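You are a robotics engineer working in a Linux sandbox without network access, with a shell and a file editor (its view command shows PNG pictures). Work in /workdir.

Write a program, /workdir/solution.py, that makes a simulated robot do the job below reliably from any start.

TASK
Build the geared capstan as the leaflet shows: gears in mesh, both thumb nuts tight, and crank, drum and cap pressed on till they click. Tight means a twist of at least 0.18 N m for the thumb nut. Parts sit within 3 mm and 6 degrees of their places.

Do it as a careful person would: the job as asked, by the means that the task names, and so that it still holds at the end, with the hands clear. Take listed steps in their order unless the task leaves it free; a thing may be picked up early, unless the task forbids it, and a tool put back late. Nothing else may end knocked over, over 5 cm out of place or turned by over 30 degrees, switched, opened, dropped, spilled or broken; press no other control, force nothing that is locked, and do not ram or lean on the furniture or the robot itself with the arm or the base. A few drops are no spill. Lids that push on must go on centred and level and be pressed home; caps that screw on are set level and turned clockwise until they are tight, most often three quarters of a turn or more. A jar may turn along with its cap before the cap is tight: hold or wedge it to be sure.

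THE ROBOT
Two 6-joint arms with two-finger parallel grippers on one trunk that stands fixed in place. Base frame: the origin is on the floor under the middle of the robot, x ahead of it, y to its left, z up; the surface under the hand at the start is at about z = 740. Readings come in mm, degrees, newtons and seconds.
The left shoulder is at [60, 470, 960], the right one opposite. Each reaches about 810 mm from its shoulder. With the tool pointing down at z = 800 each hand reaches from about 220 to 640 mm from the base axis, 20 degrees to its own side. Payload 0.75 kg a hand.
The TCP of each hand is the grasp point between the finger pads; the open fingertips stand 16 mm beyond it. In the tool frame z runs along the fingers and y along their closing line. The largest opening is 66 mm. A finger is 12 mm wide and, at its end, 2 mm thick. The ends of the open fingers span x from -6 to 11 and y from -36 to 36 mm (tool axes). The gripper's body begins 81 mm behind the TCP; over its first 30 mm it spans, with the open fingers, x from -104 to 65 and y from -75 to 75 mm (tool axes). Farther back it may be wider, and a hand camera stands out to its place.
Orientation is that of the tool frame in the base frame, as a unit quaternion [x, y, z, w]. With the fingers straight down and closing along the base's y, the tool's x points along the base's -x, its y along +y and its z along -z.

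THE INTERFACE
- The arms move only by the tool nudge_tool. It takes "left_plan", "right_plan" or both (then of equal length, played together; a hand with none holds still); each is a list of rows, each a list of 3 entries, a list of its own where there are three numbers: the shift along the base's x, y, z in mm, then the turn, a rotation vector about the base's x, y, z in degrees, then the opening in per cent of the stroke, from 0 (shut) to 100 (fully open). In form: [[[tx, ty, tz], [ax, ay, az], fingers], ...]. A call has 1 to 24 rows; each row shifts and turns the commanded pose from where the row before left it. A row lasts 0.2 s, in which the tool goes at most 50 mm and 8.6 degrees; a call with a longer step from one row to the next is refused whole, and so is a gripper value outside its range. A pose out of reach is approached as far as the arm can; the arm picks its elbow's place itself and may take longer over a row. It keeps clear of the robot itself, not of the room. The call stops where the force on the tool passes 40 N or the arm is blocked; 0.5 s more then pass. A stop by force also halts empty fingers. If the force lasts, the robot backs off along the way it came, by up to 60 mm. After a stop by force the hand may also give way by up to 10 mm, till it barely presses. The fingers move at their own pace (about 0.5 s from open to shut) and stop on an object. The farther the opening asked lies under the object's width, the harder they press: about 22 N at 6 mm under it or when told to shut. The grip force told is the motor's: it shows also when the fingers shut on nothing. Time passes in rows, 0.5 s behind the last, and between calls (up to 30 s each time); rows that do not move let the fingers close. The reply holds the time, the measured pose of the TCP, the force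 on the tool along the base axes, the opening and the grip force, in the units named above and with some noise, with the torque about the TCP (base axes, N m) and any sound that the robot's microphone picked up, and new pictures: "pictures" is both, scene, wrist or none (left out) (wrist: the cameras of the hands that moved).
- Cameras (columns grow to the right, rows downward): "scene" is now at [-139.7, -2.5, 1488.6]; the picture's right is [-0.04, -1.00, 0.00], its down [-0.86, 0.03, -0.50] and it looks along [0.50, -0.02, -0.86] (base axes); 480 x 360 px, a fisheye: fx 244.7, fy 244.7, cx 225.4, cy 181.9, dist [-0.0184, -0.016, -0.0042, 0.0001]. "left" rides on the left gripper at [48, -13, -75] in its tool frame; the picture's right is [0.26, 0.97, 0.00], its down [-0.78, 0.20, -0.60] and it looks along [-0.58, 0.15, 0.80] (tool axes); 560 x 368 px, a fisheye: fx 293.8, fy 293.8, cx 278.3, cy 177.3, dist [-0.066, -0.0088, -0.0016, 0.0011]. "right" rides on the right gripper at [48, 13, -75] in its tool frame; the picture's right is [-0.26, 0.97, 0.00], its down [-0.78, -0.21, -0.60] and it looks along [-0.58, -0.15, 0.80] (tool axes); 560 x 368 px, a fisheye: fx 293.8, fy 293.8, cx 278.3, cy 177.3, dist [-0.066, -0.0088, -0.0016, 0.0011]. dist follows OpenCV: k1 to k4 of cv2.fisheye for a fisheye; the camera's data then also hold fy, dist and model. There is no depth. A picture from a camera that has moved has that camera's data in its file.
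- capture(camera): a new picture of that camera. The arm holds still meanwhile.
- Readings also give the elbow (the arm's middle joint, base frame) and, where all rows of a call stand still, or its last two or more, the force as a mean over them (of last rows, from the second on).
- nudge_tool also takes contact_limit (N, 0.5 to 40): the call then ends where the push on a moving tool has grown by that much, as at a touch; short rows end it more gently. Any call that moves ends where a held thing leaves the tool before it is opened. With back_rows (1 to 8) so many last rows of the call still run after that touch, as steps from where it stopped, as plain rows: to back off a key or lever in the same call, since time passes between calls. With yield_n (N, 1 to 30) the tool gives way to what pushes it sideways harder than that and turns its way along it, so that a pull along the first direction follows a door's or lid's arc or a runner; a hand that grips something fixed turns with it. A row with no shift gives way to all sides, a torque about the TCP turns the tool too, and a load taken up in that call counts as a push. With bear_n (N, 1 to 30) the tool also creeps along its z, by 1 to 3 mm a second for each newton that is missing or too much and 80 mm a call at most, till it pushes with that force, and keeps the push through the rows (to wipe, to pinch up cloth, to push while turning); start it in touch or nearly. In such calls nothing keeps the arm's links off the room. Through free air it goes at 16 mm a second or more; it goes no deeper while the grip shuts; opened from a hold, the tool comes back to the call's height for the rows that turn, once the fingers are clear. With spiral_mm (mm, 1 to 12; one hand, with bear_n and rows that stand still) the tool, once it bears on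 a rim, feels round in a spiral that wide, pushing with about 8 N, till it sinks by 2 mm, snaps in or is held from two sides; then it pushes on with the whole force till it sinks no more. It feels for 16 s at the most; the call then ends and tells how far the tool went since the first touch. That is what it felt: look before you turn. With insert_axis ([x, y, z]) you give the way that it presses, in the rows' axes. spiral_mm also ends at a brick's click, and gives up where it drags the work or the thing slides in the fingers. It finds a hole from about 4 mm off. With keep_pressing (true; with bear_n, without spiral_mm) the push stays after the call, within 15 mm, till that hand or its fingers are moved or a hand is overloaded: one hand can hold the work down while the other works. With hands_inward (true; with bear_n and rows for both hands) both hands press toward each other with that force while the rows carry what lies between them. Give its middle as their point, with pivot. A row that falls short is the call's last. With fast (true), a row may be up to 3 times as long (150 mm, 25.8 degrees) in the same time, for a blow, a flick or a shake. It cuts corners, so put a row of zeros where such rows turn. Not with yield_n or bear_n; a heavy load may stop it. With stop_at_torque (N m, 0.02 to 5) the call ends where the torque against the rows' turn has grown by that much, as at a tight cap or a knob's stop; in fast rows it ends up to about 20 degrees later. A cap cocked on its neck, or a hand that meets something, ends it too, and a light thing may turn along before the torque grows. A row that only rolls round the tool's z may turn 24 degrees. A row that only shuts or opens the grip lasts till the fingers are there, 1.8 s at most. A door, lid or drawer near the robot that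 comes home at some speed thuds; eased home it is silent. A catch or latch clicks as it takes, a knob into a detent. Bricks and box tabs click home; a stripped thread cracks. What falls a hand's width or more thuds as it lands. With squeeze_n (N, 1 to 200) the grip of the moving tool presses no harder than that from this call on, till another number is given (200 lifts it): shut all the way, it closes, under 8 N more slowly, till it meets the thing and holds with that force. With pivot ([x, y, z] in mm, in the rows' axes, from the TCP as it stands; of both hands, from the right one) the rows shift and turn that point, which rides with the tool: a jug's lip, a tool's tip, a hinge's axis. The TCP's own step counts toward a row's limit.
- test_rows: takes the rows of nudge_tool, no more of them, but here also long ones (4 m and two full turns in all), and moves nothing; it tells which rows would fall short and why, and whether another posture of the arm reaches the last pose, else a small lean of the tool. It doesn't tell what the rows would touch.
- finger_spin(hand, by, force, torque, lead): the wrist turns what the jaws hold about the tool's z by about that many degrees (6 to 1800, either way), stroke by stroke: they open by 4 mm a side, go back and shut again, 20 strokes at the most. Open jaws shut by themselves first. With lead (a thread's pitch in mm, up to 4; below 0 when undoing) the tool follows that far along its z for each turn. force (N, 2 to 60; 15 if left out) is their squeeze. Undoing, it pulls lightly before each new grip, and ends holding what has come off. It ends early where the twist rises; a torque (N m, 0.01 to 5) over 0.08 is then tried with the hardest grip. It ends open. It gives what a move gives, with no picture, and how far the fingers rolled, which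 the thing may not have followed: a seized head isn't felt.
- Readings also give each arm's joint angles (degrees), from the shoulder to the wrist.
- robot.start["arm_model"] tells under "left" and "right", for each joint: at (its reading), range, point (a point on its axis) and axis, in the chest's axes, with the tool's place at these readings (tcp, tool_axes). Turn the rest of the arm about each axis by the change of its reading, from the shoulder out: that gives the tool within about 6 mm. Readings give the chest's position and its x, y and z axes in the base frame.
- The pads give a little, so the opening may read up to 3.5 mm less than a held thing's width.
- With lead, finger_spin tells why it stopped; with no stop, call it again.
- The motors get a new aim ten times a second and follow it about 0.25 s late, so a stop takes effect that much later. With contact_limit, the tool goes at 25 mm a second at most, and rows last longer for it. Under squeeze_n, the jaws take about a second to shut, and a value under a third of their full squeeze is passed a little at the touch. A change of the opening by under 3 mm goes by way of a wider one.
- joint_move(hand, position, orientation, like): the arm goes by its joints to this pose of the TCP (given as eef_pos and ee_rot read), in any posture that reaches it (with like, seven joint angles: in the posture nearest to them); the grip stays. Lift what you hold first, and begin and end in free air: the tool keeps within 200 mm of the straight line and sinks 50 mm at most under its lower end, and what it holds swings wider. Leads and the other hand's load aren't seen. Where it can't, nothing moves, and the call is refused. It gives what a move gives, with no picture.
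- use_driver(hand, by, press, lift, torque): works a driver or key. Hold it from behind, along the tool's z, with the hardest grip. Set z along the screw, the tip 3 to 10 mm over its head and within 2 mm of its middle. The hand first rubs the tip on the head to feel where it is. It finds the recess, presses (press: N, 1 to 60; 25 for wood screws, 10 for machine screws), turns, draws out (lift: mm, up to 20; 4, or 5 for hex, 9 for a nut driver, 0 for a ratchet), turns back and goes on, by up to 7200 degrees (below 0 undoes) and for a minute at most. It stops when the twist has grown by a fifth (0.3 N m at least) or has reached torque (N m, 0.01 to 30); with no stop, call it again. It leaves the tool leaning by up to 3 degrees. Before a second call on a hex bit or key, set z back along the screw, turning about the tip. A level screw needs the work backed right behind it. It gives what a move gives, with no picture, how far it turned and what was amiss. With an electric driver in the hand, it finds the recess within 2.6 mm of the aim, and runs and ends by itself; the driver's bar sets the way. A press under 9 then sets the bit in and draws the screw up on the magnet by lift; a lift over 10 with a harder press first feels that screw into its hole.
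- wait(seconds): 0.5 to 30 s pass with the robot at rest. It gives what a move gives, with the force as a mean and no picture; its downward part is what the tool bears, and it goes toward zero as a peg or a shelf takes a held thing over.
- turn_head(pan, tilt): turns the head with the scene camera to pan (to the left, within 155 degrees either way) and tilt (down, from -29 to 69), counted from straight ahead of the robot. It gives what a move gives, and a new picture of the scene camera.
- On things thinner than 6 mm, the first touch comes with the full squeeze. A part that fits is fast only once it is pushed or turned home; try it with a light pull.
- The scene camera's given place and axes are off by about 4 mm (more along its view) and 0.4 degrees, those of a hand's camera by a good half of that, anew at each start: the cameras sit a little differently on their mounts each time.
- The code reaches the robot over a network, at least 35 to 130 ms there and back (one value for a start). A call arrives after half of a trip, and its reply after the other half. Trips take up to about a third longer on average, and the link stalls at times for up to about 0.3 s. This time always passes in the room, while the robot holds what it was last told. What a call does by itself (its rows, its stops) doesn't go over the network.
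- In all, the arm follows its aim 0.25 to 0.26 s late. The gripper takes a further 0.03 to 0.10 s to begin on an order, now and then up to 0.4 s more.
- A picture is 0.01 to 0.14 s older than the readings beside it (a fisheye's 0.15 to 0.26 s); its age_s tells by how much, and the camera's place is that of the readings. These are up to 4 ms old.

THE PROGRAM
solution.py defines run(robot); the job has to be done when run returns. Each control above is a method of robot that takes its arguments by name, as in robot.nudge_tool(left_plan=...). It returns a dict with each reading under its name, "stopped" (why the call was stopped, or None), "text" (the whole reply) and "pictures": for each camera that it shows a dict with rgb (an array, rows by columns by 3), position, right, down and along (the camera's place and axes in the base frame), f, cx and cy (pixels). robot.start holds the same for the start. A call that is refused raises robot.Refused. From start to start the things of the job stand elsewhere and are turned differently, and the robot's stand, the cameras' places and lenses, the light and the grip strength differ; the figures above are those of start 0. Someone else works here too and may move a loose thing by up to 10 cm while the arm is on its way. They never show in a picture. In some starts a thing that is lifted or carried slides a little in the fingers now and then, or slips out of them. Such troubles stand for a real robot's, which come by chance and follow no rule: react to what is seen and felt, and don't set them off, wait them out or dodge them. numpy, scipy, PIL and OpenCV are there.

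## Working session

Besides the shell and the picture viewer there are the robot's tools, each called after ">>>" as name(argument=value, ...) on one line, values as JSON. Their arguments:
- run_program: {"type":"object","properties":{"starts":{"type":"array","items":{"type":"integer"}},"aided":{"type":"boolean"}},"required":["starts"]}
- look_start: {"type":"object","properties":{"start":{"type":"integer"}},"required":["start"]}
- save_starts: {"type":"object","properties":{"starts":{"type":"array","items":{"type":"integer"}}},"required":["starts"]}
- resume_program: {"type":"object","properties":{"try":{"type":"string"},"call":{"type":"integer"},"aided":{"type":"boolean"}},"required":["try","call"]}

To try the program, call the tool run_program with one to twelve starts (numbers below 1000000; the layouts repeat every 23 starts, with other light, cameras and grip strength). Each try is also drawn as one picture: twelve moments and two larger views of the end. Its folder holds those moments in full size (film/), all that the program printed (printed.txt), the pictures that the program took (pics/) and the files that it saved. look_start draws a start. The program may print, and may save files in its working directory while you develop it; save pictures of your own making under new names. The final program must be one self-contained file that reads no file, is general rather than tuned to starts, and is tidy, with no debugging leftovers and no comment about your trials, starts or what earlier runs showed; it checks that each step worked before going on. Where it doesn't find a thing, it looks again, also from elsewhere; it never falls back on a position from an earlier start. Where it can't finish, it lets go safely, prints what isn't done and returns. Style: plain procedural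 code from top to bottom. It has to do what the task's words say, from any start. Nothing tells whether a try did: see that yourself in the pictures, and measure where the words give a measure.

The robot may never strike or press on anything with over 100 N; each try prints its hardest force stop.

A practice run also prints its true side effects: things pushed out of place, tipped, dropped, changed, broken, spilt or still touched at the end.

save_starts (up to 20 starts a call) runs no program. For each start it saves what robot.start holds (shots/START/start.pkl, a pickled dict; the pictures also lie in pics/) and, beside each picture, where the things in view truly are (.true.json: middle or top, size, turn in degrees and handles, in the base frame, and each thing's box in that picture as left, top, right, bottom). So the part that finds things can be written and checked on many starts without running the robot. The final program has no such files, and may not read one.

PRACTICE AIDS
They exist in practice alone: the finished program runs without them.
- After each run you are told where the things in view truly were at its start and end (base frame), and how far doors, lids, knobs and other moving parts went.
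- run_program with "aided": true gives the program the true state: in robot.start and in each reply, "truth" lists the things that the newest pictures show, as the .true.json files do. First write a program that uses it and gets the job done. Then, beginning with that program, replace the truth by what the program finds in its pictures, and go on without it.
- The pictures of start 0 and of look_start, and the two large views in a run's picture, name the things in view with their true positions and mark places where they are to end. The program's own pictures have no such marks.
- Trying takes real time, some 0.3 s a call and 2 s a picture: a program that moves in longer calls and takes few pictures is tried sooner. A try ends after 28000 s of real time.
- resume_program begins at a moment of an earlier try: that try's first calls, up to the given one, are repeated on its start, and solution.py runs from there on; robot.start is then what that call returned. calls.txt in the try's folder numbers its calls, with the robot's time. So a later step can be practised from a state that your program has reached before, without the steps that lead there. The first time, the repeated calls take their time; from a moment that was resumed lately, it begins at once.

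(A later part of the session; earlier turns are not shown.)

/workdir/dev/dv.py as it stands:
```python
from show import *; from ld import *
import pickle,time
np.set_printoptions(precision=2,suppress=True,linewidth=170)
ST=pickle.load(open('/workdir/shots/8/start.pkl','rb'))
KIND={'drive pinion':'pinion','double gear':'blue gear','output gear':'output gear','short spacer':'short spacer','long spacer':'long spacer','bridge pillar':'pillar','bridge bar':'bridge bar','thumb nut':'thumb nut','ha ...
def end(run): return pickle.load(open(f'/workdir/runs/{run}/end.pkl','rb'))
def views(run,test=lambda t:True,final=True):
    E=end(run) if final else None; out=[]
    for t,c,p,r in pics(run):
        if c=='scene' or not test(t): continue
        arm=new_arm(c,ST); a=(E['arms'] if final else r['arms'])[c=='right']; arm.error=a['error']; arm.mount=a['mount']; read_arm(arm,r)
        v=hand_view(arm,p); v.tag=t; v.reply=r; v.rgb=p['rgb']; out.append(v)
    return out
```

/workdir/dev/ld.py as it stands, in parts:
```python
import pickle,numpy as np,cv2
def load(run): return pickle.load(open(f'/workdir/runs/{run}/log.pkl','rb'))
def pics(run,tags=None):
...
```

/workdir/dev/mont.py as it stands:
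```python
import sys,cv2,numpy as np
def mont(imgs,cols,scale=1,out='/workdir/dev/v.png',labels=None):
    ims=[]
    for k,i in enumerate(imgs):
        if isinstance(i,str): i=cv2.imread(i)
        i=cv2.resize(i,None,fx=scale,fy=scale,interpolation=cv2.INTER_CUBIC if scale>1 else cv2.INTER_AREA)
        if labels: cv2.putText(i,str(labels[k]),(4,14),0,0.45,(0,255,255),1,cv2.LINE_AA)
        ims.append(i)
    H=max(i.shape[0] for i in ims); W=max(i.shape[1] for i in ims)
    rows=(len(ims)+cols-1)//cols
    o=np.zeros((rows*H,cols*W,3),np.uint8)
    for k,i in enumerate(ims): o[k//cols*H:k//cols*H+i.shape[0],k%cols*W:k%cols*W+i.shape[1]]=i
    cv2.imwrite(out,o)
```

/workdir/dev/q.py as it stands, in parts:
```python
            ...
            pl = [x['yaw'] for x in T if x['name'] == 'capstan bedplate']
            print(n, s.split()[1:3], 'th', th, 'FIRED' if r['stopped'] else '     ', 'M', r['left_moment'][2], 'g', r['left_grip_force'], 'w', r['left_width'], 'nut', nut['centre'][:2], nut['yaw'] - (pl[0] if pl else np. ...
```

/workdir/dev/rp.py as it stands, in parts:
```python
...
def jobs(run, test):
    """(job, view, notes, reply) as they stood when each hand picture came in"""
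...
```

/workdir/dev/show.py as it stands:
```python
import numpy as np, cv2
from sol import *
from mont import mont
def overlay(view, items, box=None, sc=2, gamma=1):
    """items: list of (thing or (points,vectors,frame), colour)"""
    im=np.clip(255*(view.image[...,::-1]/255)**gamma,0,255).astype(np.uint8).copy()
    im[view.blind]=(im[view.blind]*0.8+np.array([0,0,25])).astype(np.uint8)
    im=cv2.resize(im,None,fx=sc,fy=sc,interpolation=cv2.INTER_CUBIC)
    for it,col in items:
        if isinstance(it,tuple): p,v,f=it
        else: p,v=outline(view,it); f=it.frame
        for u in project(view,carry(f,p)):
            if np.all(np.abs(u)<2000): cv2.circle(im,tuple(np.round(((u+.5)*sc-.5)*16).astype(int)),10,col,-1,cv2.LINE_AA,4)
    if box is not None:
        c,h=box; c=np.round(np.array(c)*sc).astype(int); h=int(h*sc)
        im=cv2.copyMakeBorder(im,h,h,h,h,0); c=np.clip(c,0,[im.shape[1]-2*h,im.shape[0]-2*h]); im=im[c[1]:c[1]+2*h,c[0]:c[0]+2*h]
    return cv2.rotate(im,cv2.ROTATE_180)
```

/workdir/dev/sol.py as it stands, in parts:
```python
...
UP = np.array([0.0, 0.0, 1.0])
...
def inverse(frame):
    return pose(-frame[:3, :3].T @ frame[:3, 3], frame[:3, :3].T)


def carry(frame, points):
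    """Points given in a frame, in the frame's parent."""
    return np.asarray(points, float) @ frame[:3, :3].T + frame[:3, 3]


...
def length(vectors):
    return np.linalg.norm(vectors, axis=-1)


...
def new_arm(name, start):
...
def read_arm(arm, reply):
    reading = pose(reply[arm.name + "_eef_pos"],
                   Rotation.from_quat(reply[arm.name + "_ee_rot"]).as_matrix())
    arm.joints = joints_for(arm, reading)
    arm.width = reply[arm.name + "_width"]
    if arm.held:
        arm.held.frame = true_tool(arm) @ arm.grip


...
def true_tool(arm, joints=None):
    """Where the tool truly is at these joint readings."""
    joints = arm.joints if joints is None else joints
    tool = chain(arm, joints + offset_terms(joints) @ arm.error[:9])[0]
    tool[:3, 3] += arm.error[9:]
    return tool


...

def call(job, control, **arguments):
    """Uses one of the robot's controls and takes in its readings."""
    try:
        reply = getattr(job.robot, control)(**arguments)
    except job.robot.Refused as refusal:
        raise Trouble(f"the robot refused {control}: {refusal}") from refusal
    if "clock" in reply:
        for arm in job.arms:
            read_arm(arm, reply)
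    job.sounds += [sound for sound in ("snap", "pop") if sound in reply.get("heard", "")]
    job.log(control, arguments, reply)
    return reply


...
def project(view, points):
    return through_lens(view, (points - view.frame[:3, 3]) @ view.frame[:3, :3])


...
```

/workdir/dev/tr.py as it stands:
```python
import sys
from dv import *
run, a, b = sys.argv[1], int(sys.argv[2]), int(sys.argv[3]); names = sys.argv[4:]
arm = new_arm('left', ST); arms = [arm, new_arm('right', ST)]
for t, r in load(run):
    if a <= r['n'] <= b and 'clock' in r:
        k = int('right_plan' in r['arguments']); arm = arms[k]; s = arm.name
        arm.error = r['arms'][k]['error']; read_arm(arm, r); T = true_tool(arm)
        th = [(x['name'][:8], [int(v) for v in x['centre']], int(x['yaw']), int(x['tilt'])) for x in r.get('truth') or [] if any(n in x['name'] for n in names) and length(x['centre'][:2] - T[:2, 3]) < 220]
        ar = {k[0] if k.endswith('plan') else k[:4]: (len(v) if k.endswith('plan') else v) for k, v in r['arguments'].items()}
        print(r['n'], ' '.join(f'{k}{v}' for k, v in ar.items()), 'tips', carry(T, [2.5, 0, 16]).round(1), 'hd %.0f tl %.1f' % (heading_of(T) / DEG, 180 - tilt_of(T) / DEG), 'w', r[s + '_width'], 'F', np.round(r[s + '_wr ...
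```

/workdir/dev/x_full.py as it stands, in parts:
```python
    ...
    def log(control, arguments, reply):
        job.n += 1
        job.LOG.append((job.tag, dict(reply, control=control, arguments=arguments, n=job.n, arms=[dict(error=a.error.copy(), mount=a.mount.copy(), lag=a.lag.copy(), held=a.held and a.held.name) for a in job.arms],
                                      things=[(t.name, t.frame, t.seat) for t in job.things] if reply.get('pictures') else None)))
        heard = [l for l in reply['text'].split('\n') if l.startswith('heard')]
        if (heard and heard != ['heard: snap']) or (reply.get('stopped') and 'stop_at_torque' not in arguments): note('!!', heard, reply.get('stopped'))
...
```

```bash
cd /workdir/dev && python3 tr.py 033_start471 356 359 nut cap | cut -c1-220; python3 tr.py 033_start471 379 438 nut | cut -c1-220
```

```text
356 l1 pictwrist tips [333.1  -1.8 742. ] hd -20 tl 0.1 w 45.6 F [ 1 -2  4] ('thumb nu', [336, -2, 747], 45, 0) ('thumb nu', [349, -166, 747], -90, 0) ('capstan ', [403, -184, 763], -114, 0) ('drum cap', [381, 26, 748], 
357 l2 tips [333.   -1.6 741.8] hd -20 tl 0.1 w 25.0 F [0 0 5] ('thumb nu', [336, -2, 747], 45, 0) ('thumb nu', [349, -166, 747], -90, 0) ('capstan ', [403, -184, 763], -114, 0) ('drum cap', [381, 26, 748], 52, 0) ('caps
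358 l4 tips [332.8   0.2 771.1] hd -20 tl 0.4 w 25.0 F [ 1  0 -6] ('thumb nu', [335, 0, 776], 45, 1) ('thumb nu', [349, -166, 747], -90, 0) ('capstan ', [403, -184, 763], -114, 0) ('drum cap', [381, 26, 748], 52, 0) ('ca
359 l20 tips [390.9  52.8 836.8] hd -44 tl 0.2 w 0.0 F [-11  12   0] ('thumb nu', [366, 63, 747], -95, 180) ('drum cap', [381, 26, 748], 52, 0) ('capstan ', [472, 126, 775], -105, 0) stopped in row 10 (left hand):
379 l2 tips [362.7  66.  740.9] hd -40 tl 0.3 w 25.0 F [-2  1  4] ('thumb nu', [367, 65, 747], -95, 180) 
380 l4 tips [362.7  67.4 770.7] hd -40 tl 0.6 w 25.0 F [ 0 -1 -6] ('thumb nu', [367, 66, 777], -95, 180) 
381 l16 tips [494.9 224.8 833.5] hd -105 tl 0.1 w 25.0 F [ 1 -1  2] ('thumb nu', [498, 222, 842], -160, 180) 
382 l1 pictwrist tips [494.9 224.8 833.3] hd -105 tl 0.1 w 25.0 F [1 0 2] ('thumb nu', [498, 222, 842], -160, 180) 
383 l4 tips [492.3 223.3 815.2] hd -105 tl 2.0 w 25.0 F [ 1 -1  2] ('thumb nu', [495, 221, 824], -161, 178) 
384 l1 tips [493.3 223.8 814.4] hd -105 tl 2.0 w 25.0 F [-10   6   0] ('thumb nu', [496, 221, 823], -161, 178) 
385 l1 tips [494.4 225.9 814.4] hd -105 tl 1.9 w 25.0 F [-10   4   0] ('thumb nu', [497, 223, 823], -161, 178) 
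386 l1 tips [495.  224.4 814.3] hd -105 tl 1.9 w 25.0 F [-6  4  1] ('thumb nu', [498, 222, 823], -161, 178) 
387 l1 tips [493.5 224.7 814.6] hd -105 tl 1.9 w 25.0 F [13 -6 -4] ('thumb nu', [496, 222, 823], -161, 178) 
388 l2 tips [491.9 226.5 808.7] hd -105 tl 1.7 w 25.0 F [ 0 -1  6] ('thumb nu', [495, 224, 817], -161, 178) 
389 l2 tips [492.  226.3 805.6] hd -105 tl 2.0 w 25.0 F [ 5 -3 11] ('thumb nu', [495, 224, 817], -160, 178) 
390 l2 tips [492.  226.3 805.6] hd -105 tl 2.0 w 25.0 F [-3  1  8] ('thumb nu', [495, 224, 817], -160, 178) 
391 l1 pictwrist tips [492.  226.3 805.6] hd -105 tl 2.0 w 25.0 F [-3  1  9] ('thumb nu', [495, 224, 817], -160, 178) 
392 l8 tips [491.3 227.2 864.4] hd -105 tl 1.7 w 25.0 F [ 0  1 -5] ('thumb nu', [494, 224, 875], -160, 179) 
393 l24 tips [498.4 297.9 813.1] hd 60 tl 2.4 w 25.0 F [ 2 -1  3] ('thumb nu', [502, 298, 824], 5, 178) 
394 l2 tips [500.2 299.2 765.4] hd 60 tl 2.3 w 25.0 F [ 0 -1  3] ('thumb nu', [504, 299, 777], 5, 178) 
395 l1 pictwrist tips [499.1 300.  764.1] hd 60 tl 2.4 w 25.0 F [-3  1  2] ('thumb nu', [503, 300, 775], 5, 178) 
396 l3 tips [499.7 298.4 744.9] hd 60 tl 1.7 w 25.0 F [-7  2  2] ('thumb nu', [504, 299, 756], 5, 179) 
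397 l2 tips [498.8 298.2 739.5] hd 60 tl 1.6 w 25.0 F [2 0 3] ('thumb nu', [503, 299, 751], 5, 179) 
398 l1 tips [498.7 298.5 739. ] hd 60 tl 1.4 w 25.0 F [-2  0  4] ('thumb nu', [503, 299, 751], 5, 179) 
399 l2 tips [498.7 298.5 738.5] hd 60 tl 1.4 w 38.1 F [ 2 -1  1] 
400 l4 tips [497.3 299.  782.5] hd 60 tl 1.3 w 38.1 F [-2 -1 -5] 
401 l18 tips [430.4 125.1 880.6] hd -10 tl 0.3 w 66.0 F [-10   9  -1] 
402 l1 pictwrist tips [430.4 125.  880.7] hd -10 tl 0.3 w 66.0 F [-9  9 -1] 
403 l15 tips [502.2 301.4 783.7] hd 50 tl 0.5 w 46.1 F [ 2 -1  3] 
404 l1 pictwrist tips [502.4 301.5 782.9] hd 50 tl 0.5 w 46.1 F [2 0 3] 
405 l1 tips [498.3 297.3 763.3] hd 50 tl 0.1 w 46.1 F [ 3 -2  3] 
406 l3 tips [498.1 298.9 742.4] hd 50 tl 0.3 w 46.1 F [ 2 -2  4] 
407 l1 pictwrist tips [498.6 298.8 742.2] hd 50 tl 0.1 w 46.1 F [ 1 -1  2] 
408 l2 tips [498.  299.5 742.2] hd 50 tl 0.5 w 24.5 F [-5  1  3] ('thumb nu', [502, 299, 747], 5, 180) 
409 l4 tips [497.9 300.3 772.5] hd 50 tl 0.4 w 24.5 F [ 1 -1 -6] ('thumb nu', [502, 300, 777], 5, 180) 
410 l24 tips [492.8 221.  833.8] hd -105 tl 0.4 w 24.5 F [-5  3  1] ('thumb nu', [496, 218, 838], -150, 180) 
411 l1 pictwrist tips [492.9 221.  833.8] hd -105 tl 0.4 w 24.5 F [-4  2  1] ('thumb nu', [496, 218, 838], -150, 180) 
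412 l4 tips [496.  225.4 818. ] hd -105 tl 5.4 w 24.5 F [ 3 -2  2] ('thumb nu', [499, 223, 823], -150, 175) 
413 l1 tips [492.3 223.6 814.4] hd -105 tl 5.7 w 24.5 F [-1  1  1] ('thumb nu', [495, 222, 819], -150, 174) 
414 l1 tips [493.9 222.5 819.5] hd -105 tl 5.6 w 24.5 F [-5  3 -2] ('thumb nu', [497, 220, 824], -150, 174) 
415 l1 tips [495.2 223.3 816.5] hd -105 tl 5.9 w 24.5 F [10 -5 -2] ('thumb nu', [498, 221, 821], -150, 174) 
416 l1 tips [492.8 224.2 817.3] hd -105 tl 5.7 w 24.5 F [-4  3 -4] ('thumb nu', [496, 222, 822], -150, 174) 
417 l2 tips [494.4 223.7 812.4] hd -105 tl 5.8 w 24.5 F [ 2 -1  7] ('thumb nu', [497, 222, 817], -150, 174) 
418 l10 tips [493.  224.9 805.4] hd -105 tl 5.8 w 24.5 F [-1  0  1] ('thumb nu', [496, 223, 810], -150, 174) 
419 l1 pictwrist tips [493.  224.9 805.5] hd -105 tl 5.8 w 24.5 F [-2  1  1] ('thumb nu', [496, 223, 810], -150, 174) 
420 l9 stop0.17 tips [494.2 224.8 801.5] hd -164 tl 0.2 w 24.5 F [ 4 -2 -5] ('thumb nu', [496, 223, 806], 151, 180) 
421 l2 tips [493.1 225.7 801.6] hd -165 tl 0.2 w 50.5 F [ 3 -2 -4] ('thumb nu', [497, 223, 802], 150, 180) 
422 l10 fastTrue tips [494.5 220.5 804.6] hd 65 tl 0.3 w 50.5 F [12 -7 -4] ('thumb nu', [497, 223, 802], 150, 180) 
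423 l1 pictwrist tips [494.4 220.5 804.7] hd 66 tl 0.3 w 50.5 F [ 9 -5 -4] ('thumb nu', [497, 223, 802], 150, 180) 
424 l1 tips [495.3 222.5 804.8] hd 66 tl 0.3 w 50.5 F [ 7 -5 -4] ('thumb nu', [497, 223, 802], 150, 180) 
425 l1 tips [493.6 220.9 804.8] hd 66 tl 0.3 w 50.5 F [11 -6 -4] ('thumb nu', [497, 223, 802], 150, 180) 
426 l1 tips [493.1 222.3 805.5] hd 66 tl 0.4 w 50.5 F [12 -8 -3] ('thumb nu', [497, 223, 802], 150, 180) 
427 l2 tips [492.9 223.4 806.1] hd 66 tl 0.6 w 12.2 F [11 -6  0] ('thumb nu', [497, 223, 802], 134, 180) 
428 l2 tips [492.1 224.2 806. ] hd 66 tl 0.7 w 45.2 F [ 2 -1 -2] ('thumb nu', [497, 223, 802], 134, 180) 
429 l8 tips [493.  224.5 864.9] hd 66 tl 0.6 w 45.2 F [ 0  2 -6] ('thumb nu', [497, 223, 802], 134, 180) 
430 l20 tips [429.7 124.8 879.1] hd -10 tl 0.3 w 66.0 F [-9  9  0] ('thumb nu', [497, 223, 802], 134, 180) 
431 l1 pictwrist tips [429.7 124.7 879.1] hd -10 tl 0.3 w 66.0 F [-10   8  -2] ('thumb nu', [497, 223, 802], 134, 180) 
432 l17 tips [494.5 225.4 837.4] hd -105 tl 0.0 w 46.1 F [-5  2  2] ('thumb nu', [497, 223, 802], 134, 180) 
433 l1 pictwrist tips [494.4 225.5 837.3] hd -105 tl 0.0 w 46.1 F [-4  2  2] ('thumb nu', [497, 223, 802], 134, 180) 
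434 l2 tips [494.4 225.5 837.2] hd -105 tl 0.0 w 46.1 F [-4  2  1] ('thumb nu', [497, 223, 802], 134, 180) 
435 l2 tips [494.5 222.2 814.2] hd -100 tl 0.1 w 46.1 F [3 0 3] ('thumb nu', [497, 223, 802], 134, 180) 
436 l3 tips [493.8 223.9 793.1] hd -100 tl 0.3 w 46.1 F [ 2 -1  4] ('thumb nu', [497, 223, 802], 134, 180) 
437 l1 pictwrist tips [493.7 224.  792.9] hd -100 tl 0.3 w 46.1 F [ 1 -1  3] ('thumb nu', [497, 223, 802], 134, 180) 
438 l2 tips [493.3 224.4 792. ] hd -100 tl 0.2 w 30.4 F [ 0 -1  3] ('thumb nu', [497, 223, 802], 134, 180) 
```

```bash
cd /workdir && for r in 463 464; do echo == $r; grep -n -B14 -A6 "have missed the thumb" runs/033_start$r/notes.txt | cut -c1-200; done
```

```text
== 463
262-[552] held thumb nut 0.77 [-0.31 -0.01  1.79  0.05  2.54 -0.03]
263-[554] set down thumb nut [269.63 -31.11 737.36] 0.35 1.5
264-[560] hover thumb nut 0.86 0.77 [-4.    2.24 -1.11]
265-[565] at grasp thumb nut 0.37 0.31 [-0.38 -0.04  0.13] [ 0.92 -0.64  0.45  0.23 -0.25  0.3 ]
266-[566] width 25.0
267-[569] held thumb nut 0.73 [-1.11 -0.09  3.83  0.01  1.81  1.88]
268-[569] plate 1.0 0.91 246.56 [-0.43 -0.52 -0.81 -0.01  0.07 -0.  ]
269-[571] seek t 950.2 [ -1.54 -99.75  66.61] F [3.3, -6.3, 7.0] M [0.18, 0.01, 0.11] w 25.0  []
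270-[572] slide t 951.2 [ -0.59 -99.23  59.52] F [3.1, -3.5, 3.8] M [0.14, 0.01, 0.08] w 25.0  []
271-[573] held thumb nut 0.75 [ 0.79  0.11 -0.53  0.09  5.14  0.01]
272-[573] plate 1.0 0.88 262.49 [ 0.14 -0.17 -0.26  0.06 -0.01 -0.1 ]
273-[573] nut on [-0.48  1.79 60.19] 5.08
274-[574] stroke 59.0 59.0 [0.1, -0.02, 0.1] [10.8, -15.1, -2.8] 25.0 [  -0.23 -100.7    65.27]  [(46.0, 809.0)]
275-[577] plate 0.99 0.94 528.0 [-0.03  0.64  0.02  0.07 -0.08  0.09]
276:[578] SETBACK the fingers have missed the thumb nut
277-[582] plate 0.99 0.93 540.46 [ 0.48 -0.06  0.1  -0.01 -0.07  0.  ]
278-[584] plate 0.98 0.85 250.22 [-0.81  0.05 -0.78 -0.    0.08  0.11]
279-[584] on pin thumb nut 0.93 186.61 [-0.38  0.28 -4.07]
280-[588] at grasp thumb nut 0.67 0.0 [-0.28  0.   -0.18] [ 1.05  0.33 -0.48  0.1   0.1  -0.16]
281-[589] width 29.8
282-[589] SETBACK the fingers did not close on the thumb nut
== 464
265-[585] stroke 1716.71 184.24 [0.11, 0.25, 0.11] [13.6, -18.2, -1.7] 24.3 [ -0.51 -99.17  61.23]  [(-11.0, 803.0)]
266-[588] plate 0.99 0.95 547.19 [-1.32  0.27  0.   -0.08  0.04 -0.26]
267-[593] stroke 1901.26 184.55 [0.13, 0.09, 0.16] [5.2, -5.0, -5.9] 24.3 [ -0.35 -97.77  61.49]  [(169.0, 803.0)]
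268-[596] plate 0.99 0.94 558.69 [-1.    0.36  0.11  0.08  0.   -0.86]
269-[603] stroke 2085.27 184.02 [0.21, 0.22, 0.17] [12.0, -17.1, -0.2] 24.3 [  -3.07 -100.79   61.49]  [(-10.0, 802.0)]
270-[606] plate 0.99 0.94 549.4 [-1.08  0.29  0.16  0.01  0.01 -0.55]
271-[613] stroke 2204.88 119.6 [0.15, 0.06, 0.15] [13.5, -16.3, -2.3] 24.3 [  -0.19 -100.25   60.4 ]  [(-128.0, 802.0)]
272-[616] plate 0.99 0.94 542.16 [ 0.01  0.26 -0.11 -0.01 -0.04 -0.07]
273-[619] stroke 2227.14 22.27 [0.09, 0.16, -0.3] [4.1, -5.5, 0.7] 24.3 [  -0.32 -100.66   59.25] stopped in row 3 (left hand): the torque grew by the amount  [(-147.0, 802.0)]
274-[622] plate 0.98 0.94 523.91 [-0.14  0.06  0.01 -0.   -0.04  0.  ]
275-[628] stroke 2250.89 23.75 [0.11, -0.03, 0.13] [-4.6, 7.6, 2.9] 24.3 [   0.55 -100.4    60.38]  [(-152.0, 802.0)]
276-[631] plate 0.99 0.95 522.37 [-0.11 -0.3  -0.41 -0.05 -0.01  0.05]
277-[633] stroke 2253.9 3.01 [-0.02, 0.11, -0.3] [8.2, -10.3, 3.6] 24.6 [  0.54 -98.64  59.86] stopped in row 2 (left hand): the torque grew by the amount  [(-156.0, 802.0)]
278-[636] plate 0.98 0.94 501.63 [-0.2   0.29  0.11  0.03 -0.05 -0.2 ]
279:[642] SETBACK the fingers have missed the thumb nut
280-[646] plate 0.99 0.92 552.6 [ 4.54 -0.27  1.18 -0.03 -0.09  2.68]
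281-[648] plate 1.0 0.92 259.88 [ 0.13 -0.55 -0.81 -0.02 -0.    0.01]
282-[648] on pin thumb nut 0.83 220.92 [-0.17  0.24  0.38]
283-[656] at grasp thumb nut 0.72 0.0 [-0.01  0.49  0.34] [ 0.87  0.34 -1.53 -0.21  0.14 -0.09]
284-[657] width 25.0
285-[660] plate 0.98 0.93 565.6 [-0.03  0.23 -0.26  0.12 -0.2  -0.07]
```

```bash
cd /workdir/dev && cat > slips.py <<'E'
from dv import *
import glob, os, sys, collections
carries = collections.Counter()
for d in sorted(sum((glob.glob('/workdir/runs/' + p) for p in sys.argv[1:]), [])):
    if not os.path.exists(d + '/log.pkl'): continue
    L = load(os.path.basename(d)); prev = [None, None]; t0 = [0, 0]; k = 0
    for i, (t, r) in enumerate(L):
        for a in (0, 1):
            h = r['arms'][a].get('held')
            if h and not prev[a]: carries[h] += 1; t0[a] = L[i - 1][1]['clock']; k += 1
            prev[a] = h
        if 'left the tool' in (r.get('stopped') or ''):
            a = int('right hand' in r['stopped']); s = ('left', 'right')[a]; h = prev[a]
            after = [x for t2, r2 in L[i:i + 12] for x in r2.get('truth') or [] if KIND.get(x['name']) == (h or '').replace('yellow', 'blue') and length(x['centre'][:2] - np.array(r[s + '_eef_pos'][:2])) < 150]
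            print(os.path.basename(d), r['n'], 'carry', k, h, s, 'dt %.1f' % (r['clock'] - t0[a]), 'z', r[s + '_eef_pos'][2], 'grip', L[i - 1][1][s + '_grip_force'], r['stopped'][:18], r.get('heard'), [(x['centre'], x['tilt']) for x in after[-1:]])
print(carries)
E
python3 slips.py '02[3-9]*' '03*'; grep -h "slipped" ../runs/030*/printed.txt
```

```text
023_start24 482 carry 0 None left dt 874.0 z 813.7 grip 24.2 stopped in row 7 ( None []
023_start24 637 carry 0 None left dt 1166.2 z 819.0 grip 24.2 stopped in row 17  None []
023_start29 624 carry 0 None left dt 1165.9 z 817.6 grip 33.1 stopped in row 12  None []
023_start29 658 carry 0 None left dt 1206.3 z 824.6 grip 32.7 stopped in row 5 ( None []
023_start29 665 carry 0 None left dt 1214.5 z 818.3 grip 32.6 stopped in row 5 ( None []
023_start34 631 carry 0 None left dt 1116.3 z 816.3 grip 25.4 stopped in row 6 ( None []
023_start34 638 carry 0 None left dt 1124.1 z 820.2 grip 25.1 stopped in row 5 ( None []
023_start34 645 carry 0 None left dt 1132.4 z 818.4 grip 25.3 stopped in row 5 ( None []
029_start147 330 carry 13 bridge bar left dt 3.5 z 850.9 grip 28.9 stopped in row 8 ( None [([273.0, 171.0, 744.0], 0)]
029_start148 323 carry 12 thumb nut right dt 4.1 z 848.4 grip 32.9 stopped in row 9 ( None [([267.0, -205.0, 747.0], 0)]
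033_start463 530 carry 14 thumb nut right dt 3.8 z 826.3 grip 21.9 stopped in row 9 ( None [([322.0, -158.0, 747.0], 180)]
033_start470 494 carry 15 thumb nut left dt 3.5 z 885.6 grip 30.8 stopped in row 8 ( None [([297.0, -18.0, 747.0], 0)]
033_start471 359 carry 14 thumb nut left dt 3.9 z 856.4 grip 21.3 stopped in row 10  None [([366.0, 63.0, 747.0], 180)]
Counter({'thumb nut': 120, 'yellow gear': 91, 'pillar': 71, 'output gear': 64, 'drum': 56, 'crank': 54, 'cap': 51, 'blue gear': 41, 'pinion': 38, 'long spacer': 35, 'short spacer': 34, 'bridge bar': 32})
```

```bash
cd /workdir/dev && cat > slides.py <<'E'
from dv import *
import glob, os, sys, collections
arms = [new_arm('left', ST), new_arm('right', ST)]
for d in sorted(sum((glob.glob('/workdir/runs/' + p) for p in sys.argv[1:]), [])):
    if not os.path.exists(d + '/log.pkl'): continue
    L = load(os.path.basename(d)); out = []; rel = [None, None]; t0 = [0, 0]; k = 0; prev = [None, None]
    for i, (t, r) in enumerate(L):
        if 'clock' not in r: continue
        for a in (0, 1):
            h = r['arms'][a].get('held')
            if h and not prev[a]: k += 1; t0[a] = L[i - 1][1]['clock']
            prev[a] = h
            if not h: rel[a] = None; continue
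            arm = arms[a]; arm.error = r['arms'][a]['error']; read_arm(arm, r); T = true_tool(arm)
            c = [x for x in r.get('truth') or [] if KIND.get(x['name']) == h.replace('yellow', 'blue')]
            if not c: continue
            x = min(c, key=lambda x: length(x['centre'] - T[:3, 3])); now = carry(inverse(T), x['centre'])
            if length(now) > 60 and rel[a] is None: continue
            if rel[a] is not None and r['clock'] - t0[a] < 9 and length(now - rel[a]) > 2.6 and len(r['arguments'].get(arm.name + '_plan', [])) > 4 and r['clock'] - t0[a] < 8:
                out.append('%d:%s#%d %s' % (r['n'], h, k, np.round(now - rel[a]).astype(int)))
            rel[a] = now
    print(os.path.basename(d), '; '.join(out))
E
python3 slides.py '028*' '029*' '032*' '033*' | cut -c1-420
```

```text
028_start119 85:short spacer#1 [ 4 -1  2]; 107:long spacer#2 [ 0 -4  0]; 135:pinion#3 [ 1 -8 -1]; 158:blue gear#4 [ 4 -6  0]; 177:yellow gear#5 [ 4 -2  1]; 217:output gear#7 [3 0 1]; 237:pillar#8 [ 5 -5  0]; 274:pillar#10 [ 3 -6 -1]; 320:thumb nut#12 [ 2 -8  0]; 337:thumb nut#13 [ 1 -8  0]; 481:thumb nut#15 [4 0 1]; 625:crank#17 [ 4 -1  1]; 650:drum#18 [-1  2  1]; 668:drum#19 [ 4 -1  1]; 723:cap#21 [ 6 -1  2]
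028_start126 97:short spacer#1 [-5  6  1]; 121:long spacer#2 [0 5 1]; 140:pinion#3 [-6  8  2]; 181:blue gear#4 [-5  4  1]; 205:yellow gear#5 [ 2 -1 -4]; 221:yellow gear#6 [-5  5  1]; 243:output gear#7 [1 4 1]; 262:output gear#8 [-5  1 -3]; 280:pillar#9 [-1  7  2]; 303:pillar#10 [-1  5  0]; 392:thumb nut#14 [-3  5 -3]; 527:thumb nut#16 [-2  3 -2]; 685:crank#18 [-3  5 -3]; 718:drum#20 [-2  4 -2]; 740:cap#21 [-3  0 -1]
028_start129 99:short spacer#1 [ 6 -2 -1]; 124:long spacer#2 [ 7  1 -2]; 148:pinion#3 [ 7  0 -2]; 173:blue gear#4 [ 9 -2 -1]; 200:yellow gear#5 [ 0 -5  3]; 215:yellow gear#6 [10  1  2]; 237:output gear#7 [ 0 -5  1]; 259:output gear#8 [9 0 1]; 281:pillar#9 [9 0 0]; 307:pillar#10 [6 2 0]; 332:bridge bar#11 [5 0 0]; 396:thumb nut#14 [10 -2  4]; 549:thumb nut#16 [10  1  1]; 701:crank#17 [ 7 -8 -4]; 719:crank#18 [ 8 -2  0
028_start140 113:long spacer#2 [ 5 -5  0]; 133:pinion#3 [ 5 -4  0]; 160:blue gear#4 [-5 -5  3]; 175:blue gear#5 [ 5 -2 -1]; 215:yellow gear#7 [ 8 -1  0]; 247:output gear#8 [ 3 -4  0]; 267:output gear#9 [ 7  0 -1]; 284:pillar#10 [ 4 -3  0]; 311:pillar#11 [ 5 -4  1]; 358:thumb nut#13 [-5  4  0]; 375:thumb nut#14 [ 7 -3  1]; 509:thumb nut#15 [-7  2  1]; 529:thumb nut#16 [ 8  0 -1]; 692:crank#18 [ 7 -3  4]; 727:drum#20 [
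029_start143 89:short spacer#1 [-2 12  1]; 111:long spacer#2 [-7 13  1]; 146:pinion#3 [-6 12  1]; 169:blue gear#4 [-7 11  1]; 207:yellow gear#6 [-5  9 -3]; 245:output gear#8 [-7 10  2]; 266:pillar#9 [-1 11 -1]; 290:pillar#10 [-5 10  2]; 339:thumb nut#12 [-5 -1  2]; 354:thumb nut#13 [-3 11 -2]; 485:thumb nut#14 [4 3 0]; 501:thumb nut#15 [-4  6 -3]; 635:crank#16 [-2  2  2]; 650:crank#17 [-3 11 -1]; 669:drum#18 [-2  6  
029_start145 194:yellow gear#6 [3 4 1]; 217:output gear#7 [0 0 5]; 235:output gear#8 [3 2 2]; 304:bridge bar#11 [3 1 0]; 670:drum#17 [3 1 2]; 690:cap#18 [-2 -1  3]
029_start146 94:short spacer#1 [ 6  2 -1]; 118:long spacer#2 [3 2 1]; 142:pinion#3 [3 0 1]; 161:blue gear#4 [4 2 0]; 195:yellow gear#5 [ 5  0 -4]; 214:yellow gear#6 [-3  2 -1]; 235:output gear#7 [ 7 -3  0]; 255:output gear#8 [ 8  6 -2]; 309:pillar#10 [5 0 1]; 335:bridge bar#11 [ 2 -1  0]; 357:thumb nut#12 [ 6 -2 -2]; 516:thumb nut#14 [ 8  2 -1]; 684:crank#16 [ 7 -1 -1]; 725:drum#18 [ 8  1 -1]; 770:cap#20 [ 7  1 -1]
029_start147 90:short spacer#1 [2 2 0]; 146:pinion#4 [ 3 -1  0]; 253:output gear#9 [3 1 0]; 330:bridge bar#13 [ 27 -66  93]; 698:crank#20 [3 1 0]; 735:drum#22 [3 2 1]; 775:cap#24 [3 1 0]
029_start148 84:short spacer#1 [4 0 0]; 106:long spacer#2 [ 3  0 -2]; 128:pinion#3 [4 2 0]; 152:blue gear#4 [ 5 -2  0]; 193:yellow gear#6 [ 4  0 -1]; 213:output gear#7 [ 1 -5 -1]; 249:pillar#9 [3 1 1]; 274:pillar#10 [1 3 0]; 297:bridge bar#11 [ 5 -1  0]; 323:thumb nut#12 [14  7 91]; 360:thumb nut#14 [ 8 -1  1]; 502:thumb nut#16 [7 1 0]; 649:crank#18 [ 8 -1  1]; 685:drum#20 [8 1 1]; 717:cap#22 [8 0 0]
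029_start157 126:long spacer#3 [2 3 0]; 166:pinion#5 [1 4 0]; 186:blue gear#6 [-2  3  1]; 209:yellow gear#7 [-1  4  1]; 225:yellow gear#8 [ 1  4 -1]; 244:output gear#9 [-2  3  0]; 259:output gear#10 [1 5 0]; 276:pillar#11 [ 3  4 -1]; 301:pillar#12 [0 3 0]; 328:bridge bar#13 [-2  4  0]; 353:thumb nut#14 [1 3 0]; 508:thumb nut#16 [ 1  3 -1]; 652:crank#17 [0 4 0]; 667:crank#18 [ 2  4 -1]; 702:drum#20 [ 2  4 -1]; 719:cap
032_start231 87:short spacer#1 [8 1 1]; 107:long spacer#2 [12 -1  0]; 127:pinion#3 [ 7 -3  0]; 166:blue gear#5 [ 9 -8  2]; 210:yellow gear#7 [12 10  0]; 237:output gear#8 [ 1 -4 -1]; 257:output gear#9 [ 5 15  1]; 281:pillar#10 [ 7 -5  0]; 315:pillar#12 [ 9 -2  1]; 336:bridge bar#13 [ 5 -1 -1]; 520:thumb nut#16 [-1 -3 -1]; 535:thumb nut#17 [12 -1  0]; 695:crank#19 [12 -5  0]; 714:drum#20 [-10  -6   7]; 730:drum#21 [ 9
032_start242 92:short spacer#1 [ 0 -4  0]; 106:short spacer#2 [ 0 10  1]; 130:long spacer#3 [-2 11  2]; 156:pinion#4 [ 2 12  1]; 185:blue gear#5 [-5  9  1]; 226:yellow gear#7 [ 3  7 -1]; 260:output gear#8 [ 1 -3  0]; 275:output gear#9 [-2 10  0]; 296:pillar#10 [ 2 13  0]; 323:pillar#11 [ 4  9 -1]; 369:thumb nut#13 [ 1 12 -1]; 507:thumb nut#15 [ 3  8 -1]; 686:crank#17 [ 4  9 -1]; 722:drum#19 [4 8 0]; 741:cap#20 [-6  7
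032_start243 89:short spacer#1 [  2 -11  -1]; 110:long spacer#2 [ 0 -6 -1]; 145:pinion#4 [  6 -11   0]; 165:blue gear#5 [ 0 -3  0]; 225:yellow gear#8 [ 1 -3  1]; 284:output gear#11 [-3  0  1]; 299:output gear#12 [ 0 -3  0]; 316:pillar#13 [ 1 -8  1]; 337:pillar#14 [ 2 -6  0]; 366:bridge bar#15 [ 2 -3  0]; 386:thumb nut#16 [ 4 -2 -1]; 401:thumb nut#17 [  5 -11   0]; 598:thumb nut#19 [ 4 -2  0]; 740:crank#21 [ 3 -4  0];
032_start246 85:short spacer#1 [-1  4 -1]; 109:long spacer#2 [-4  5  0]; 134:pinion#3 [5 4 0]; 154:blue gear#4 [ 2  5 -1]; 211:yellow gear#6 [7 3 0]; 254:output gear#8 [ 7  3 -1]; 271:pillar#9 [ 4  3 -1]; 296:pillar#10 [ 7  4 -1]; 320:bridge bar#11 [3 0 0]; 344:thumb nut#12 [7 1 1]; 480:thumb nut#14 [7 3 0]; 620:crank#16 [7 2 0]; 664:drum#18 [8 2 0]; 708:cap#20 [7 2 0]
033_start460 87:short spacer#1 [ 1 10 -1]; 124:long spacer#3 [ 5  9 -1]; 160:pinion#4 [6 7 0]; 180:blue gear#5 [ 0 -4  1]; 194:blue gear#6 [5 7 0]; 239:yellow gear#8 [7 2 0]; 264:output gear#9 [ 7  3 -4]; 282:output gear#10 [8 3 0]; 301:pillar#11 [-3 12  1]; 322:pillar#12 [ 6  9 -1]; 347:bridge bar#13 [5 1 0]; 369:thumb nut#14 [-3  2  0]; 384:thumb nut#15 [10  6  1]; 521:thumb nut#17 [10  8  0]; 651:crank#18 [ 7  0 -
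033_start461 125:long spacer#2 [ 3 -2  0]; 152:pinion#3 [ 1 -6  0]; 181:blue gear#4 [-2 -1  2]; 198:blue gear#5 [ 6 -8  1]; 237:yellow gear#7 [ 3 -2 -1]; 251:yellow gear#8 [ 1 -4  0]; 290:output gear#10 [ 4 -3 -2]; 322:pillar#12 [ 0 -5  2]; 363:pillar#14 [ 3 -4  1]; 406:thumb nut#16 [-4  2 -1]; 422:thumb nut#17 [ 5 -2 -2]; 563:thumb nut#19 [5 0 0]; 727:crank#21 [ 5 -4 -1]; 745:drum#22 [-6  0  5]; 759:drum#23 [ 4 -5  
033_start462 121:long spacer#3 [ 3 -4  0]; 146:pinion#4 [ 3 -3  0]; 168:blue gear#5 [ 2 -9  0]; 188:blue gear#6 [ 3 -2  1]; 211:yellow gear#7 [ 1 -4 -1]; 232:yellow gear#8 [ 5 -2  0]; 258:output gear#9 [ 1 -3  0]; 277:output gear#10 [ 5 -1  0]; 294:pillar#11 [ 3 -2  0]; 318:pillar#12 [ 4 -4  0]; 362:thumb nut#14 [ 3 -3  0]; 532:thumb nut#17 [ 1  3 -1]; 678:crank#19 [ 6 -2  1]; 715:drum#21 [ 5 -1  0]; 747:cap#23 [ 5 -
033_start463 87:short spacer#1 [ 6 -4  0]; 110:long spacer#2 [ 4 -4  0]; 136:pinion#3 [ 5 -6  0]; 162:blue gear#4 [ 5 -5  1]; 199:yellow gear#6 [ 3 -6  0]; 219:output gear#7 [-3 -3  1]; 237:output gear#8 [ 5 -3  0]; 258:pillar#9 [ 3 -4  1]; 281:pillar#10 [ 3 -3 -1]; 325:thumb nut#12 [ 6 -2  0]; 530:thumb nut#14 [  14 -138   69]; 568:thumb nut#16 [ 6 -1 -1]
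033_start464 85:short spacer#1 [2 2 1]; 110:long spacer#2 [-2 -2  0]; 166:blue gear#4 [3 5 0]; 197:yellow gear#5 [-1  3  0]; 236:output gear#7 [3 2 0]; 293:pillar#10 [ 0 -4  0]; 346:thumb nut#12 [ 2 -6  0]; 366:thumb nut#13 [-1 -5  0]; 504:thumb nut#15 [3 2 0]; 723:crank#17 [3 1 2]; 741:drum#18 [-1  2  2]; 794:cap#21 [2 2 1]
033_start465 92:short spacer#1 [-3  2  0]; 116:long spacer#2 [-5  2  0]; 142:pinion#3 [-4 -1  1]; 164:blue gear#4 [-9  5  1]; 206:yellow gear#6 [-8  3 -2]; 227:output gear#7 [ 6  3 -4]; 245:output gear#8 [-6  1  1]; 263:pillar#9 [-5  3 -1]; 288:pillar#10 [-5  0  1]; 359:thumb nut#13 [-8  4 -2]; 482:thumb nut#14 [5 6 1]; 497:thumb nut#15 [-9  0 -1]; 628:crank#16 [-2 -1  3]; 647:crank#17 [-9  4 -1]; 668:drum#18 [-1  4 
033_start466 93:short spacer#1 [-5  7  0]; 114:long spacer#2 [-2  8  0]; 136:pinion#3 [-4  7 -1]; 158:blue gear#4 [-5  6 -1]; 184:yellow gear#5 [ 2 -3  0]; 198:yellow gear#6 [-2  7  0]; 220:output gear#7 [-2  2 -3]; 236:output gear#8 [3 9 0]; 253:pillar#9 [ 3  9 -1]; 293:pillar#11 [-2  8  0]; 319:bridge bar#12 [-10   7  -1]; 348:thumb nut#13 [-3  2  0]; 365:thumb nut#14 [2 9 0]; 481:thumb nut#15 [-8 -3 -4]; 496:thumb
033_start467 73:short spacer#1 [-2 -2 -1]; 97:long spacer#2 [-4  0 -2]; 123:pinion#3 [-4  1  0]; 144:blue gear#4 [-3  0 -1]; 188:yellow gear#6 [-3  3  2]; 207:output gear#7 [-3 -1  1]; 224:output gear#8 [-1  3  2]; 246:pillar#9 [-3 -1 -1]; 269:pillar#10 [-5  0 -1]; 291:bridge bar#11 [1 3 4]; 311:thumb nut#12 [-3  1  1]; 456:thumb nut#14 [-3  0  0]; 605:crank#15 [-3  1  0]; 646:drum#17 [-2  3  6]; 669:cap#18 [ 2 -5  0
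033_start468 87:short spacer#1 [1 6 0]; 108:long spacer#2 [-2  4  1]; 130:pinion#3 [-3  2  0]; 152:blue gear#4 [-1  6  0]; 180:yellow gear#5 [ 4  6 -2]; 199:yellow gear#6 [ 3  0 -2]; 238:output gear#8 [ 4  3 -1]; 255:pillar#9 [-3  3  0]; 282:pillar#10 [-6  2  0]; 327:thumb nut#12 [ 4  4 -2]; 481:thumb nut#14 [ 4  5 -2]; 639:crank#16 [ 5  3 -2]; 672:drum#18 [ 4  5 -1]; 713:cap#20 [4 5 0]
033_start469 151:pinion#4 [-2 -1  4]; 248:output gear#8 [-1  2  2]; 279:pillar#10 [-2  1  0]; 316:pillar#12 [-3 -1  0]; 365:thumb nut#14 [ 3 -2  0]; 510:thumb nut#17 [0 3 0]; 727:cap#22 [ 4 -3 -1]
033_start470 85:short spacer#1 [ 9 -4 -1]; 110:long spacer#2 [ 9 -4 -2]; 131:pinion#3 [ 7 -3  1]; 156:blue gear#4 [11 -4  0]; 176:yellow gear#5 [ 4 -1  0]; 193:yellow gear#6 [10 -4 -1]; 245:output gear#8 [15  0  1]; 263:pillar#9 [ 7 -5  0]; 284:pillar#10 [ 6  6 -1]; 311:bridge bar#11 [ 5 -3  0]; 337:thumb nut#12 [-9 10 -1]; 353:thumb nut#13 [10 -6  2]; 494:thumb nut#15 [  4  -3 128]; 509:thumb nut#16 [11 -4  0]; 655:
033_start471 93:short spacer#1 [0 5 1]; 116:long spacer#2 [3 4 1]; 137:pinion#3 [2 5 1]; 174:blue gear#5 [-1  4  2]; 199:yellow gear#6 [ 0  2 -4]; 215:yellow gear#7 [1 4 1]; 238:output gear#8 [-1  3  1]; 256:output gear#9 [-1  3 -2]; 273:pillar#10 [3 5 0]; 299:pillar#11 [3 3 1]; 342:thumb nut#13 [-1  1  6]; 359:thumb nut#14 [ 27 -10  95]; 381:thumb nut#15 [ 2  2 -2]; 410:thumb nut#16 [0 7 0]
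```

```bash
cd /workdir/dev && grep -n "SETBACK\|!!" ../runs/033_start463/notes.txt | cut -c1-150; python3 tr.py 033_start463 527 531 nut | cut -c1-170;  python3 tr.py 033_start464 633 642 nut | cut -c1-170
```

```text
246:[507] SETBACK the thumb nut has slipped out of the fingers
254:[530] !! [] stopped in row 9 (right hand): the held thing left the tool; the commanded pose is now the measured one
255:[530] SETBACK the thumb nut has slipped out of the fingers
276:[578] SETBACK the fingers have missed the thumb nut
282:[589] SETBACK the fingers did not close on the thumb nut
288:[600] SETBACK the fingers did not close on the thumb nut
294:[611] SETBACK the fingers did not close on the thumb nut
300:[622] SETBACK the fingers did not close on the thumb nut
527 r1 pictwrist tips [ 319.1 -111.4  742.5] hd 10 tl 0.2 w 45.8 F [-4 -6  2] ('thumb nu', [319, -108, 747], -160, 0) 
528 r2 tips [ 319.1 -111.1  742.7] hd 10 tl 0.3 w 24.6 F [-5 -6  3] ('thumb nu', [320, -108, 747], -160, 0) 
529 r4 tips [ 318.3 -112.   772.4] hd 11 tl 0.4 w 24.6 F [ 1  0 -6] ('thumb nu', [319, -108, 777], -159, 0) 
530 r9 tips [266.2 -34.9 810.7] hd 30 tl 1.2 w 0.0 F [ 2  3 -5] ('thumb nu', [322, -158, 747], 155, 180) stopped in row 9 (right hand):
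531 r2 tips [265.2 -34.8 810.8] hd 30 tl 1.3 w 45.4 F [-1 -2  0] ('thumb nu', [322, -158, 747], 155, 180) 
633 l3 stop0.14 tips [400.2  20.4 798.1] hd 38 tl 0.2 w 24.6 F [  8 -10   4] ('thumb nu', [439, 215, 802], -177, 0) ('thumb nu', [400, 19, 802], -156, 0) stopped in row 2
634 l2 tips [400.6  20.3 798.1] hd 38 tl 0.2 w 50.2 F [ 3 -3  1] ('thumb nu', [439, 215, 802], -177, 0) ('thumb nu', [400, 19, 802], -156, 0) 
635 l1 fastTrue tips [396.2  17.8 795.9] hd 41 tl 0.4 w 50.2 F [ 14 -16  -3] ('thumb nu', [439, 215, 802], -177, 0) ('thumb nu', [400, 19, 802], -156, 0) 
636 l1 pictwrist tips [396.1  17.8 796. ] hd 41 tl 0.4 w 50.2 F [ 13 -16  -3] ('thumb nu', [439, 215, 802], -177, 0) ('thumb nu', [400, 19, 802], -156, 0) 
637 l1 tips [396.   20.5 796.4] hd 41 tl 0.4 w 50.2 F [ 12 -17  -4] ('thumb nu', [439, 215, 802], -177, 0) ('thumb nu', [400, 19, 802], -156, 0) 
638 l1 tips [397.6  19.3 797.6] hd 41 tl 0.3 w 50.2 F [-11  15   1] ('thumb nu', [439, 215, 802], -177, 0) ('thumb nu', [400, 19, 802], -156, 0) 
639 l1 tips [401.   16.8 800.6] hd 41 tl 1.0 w 50.2 F [  8 -12  -4] ('thumb nu', [439, 215, 802], -177, 0) ('thumb nu', [400, 19, 802], -156, 0) 
640 l1 tips [399.5  19.  800.5] hd 41 tl 0.5 w 50.2 F [  9 -14  -2] ('thumb nu', [439, 215, 802], -177, 0) ('thumb nu', [400, 19, 802], -156, 0) 
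641 l1 tips [397.7  20.5 793.7] hd 41 tl 0.6 w 50.2 F [-3  2  3] ('thumb nu', [439, 215, 802], -177, 0) ('thumb nu', [400, 19, 802], -156, 0) 
642 l2 tips [377.6  10.3 791.5] hd 39 tl 1.4 w 0.0 F [-8  5  3] ('thumb nu', [439, 218, 802], -177, 0) ('thumb nu', [401, 21, 802], -159, 0) 
```

```bash
cd /workdir/dev && cat > nutv.py <<'E'
from rp import *
from mont import mont
ims=[];lab=[]
for run,ns in (('033_start471',(353,356,343,371,378,382,404,407,411,433)),('033_start463',(560,565,569,584,524,527))):
    for job,v,notes,r in jobs(run,lambda t,n:True):
        if v.n in ns:
            T=true_tool(v.arm); c=project(v,carry(T,[2,0,10]) if v.n in (356,343,378,382,407,411,565,569,527) else T[:3,3]+[0,0,-52]+0*UP)
            im=overlay(v,[],(c,45),3.2); ims.append(im); lab.append(v.n)
mont(ims,6,1,labels=lab)
E
python3 nutv.py
```

```text
(no output)
```

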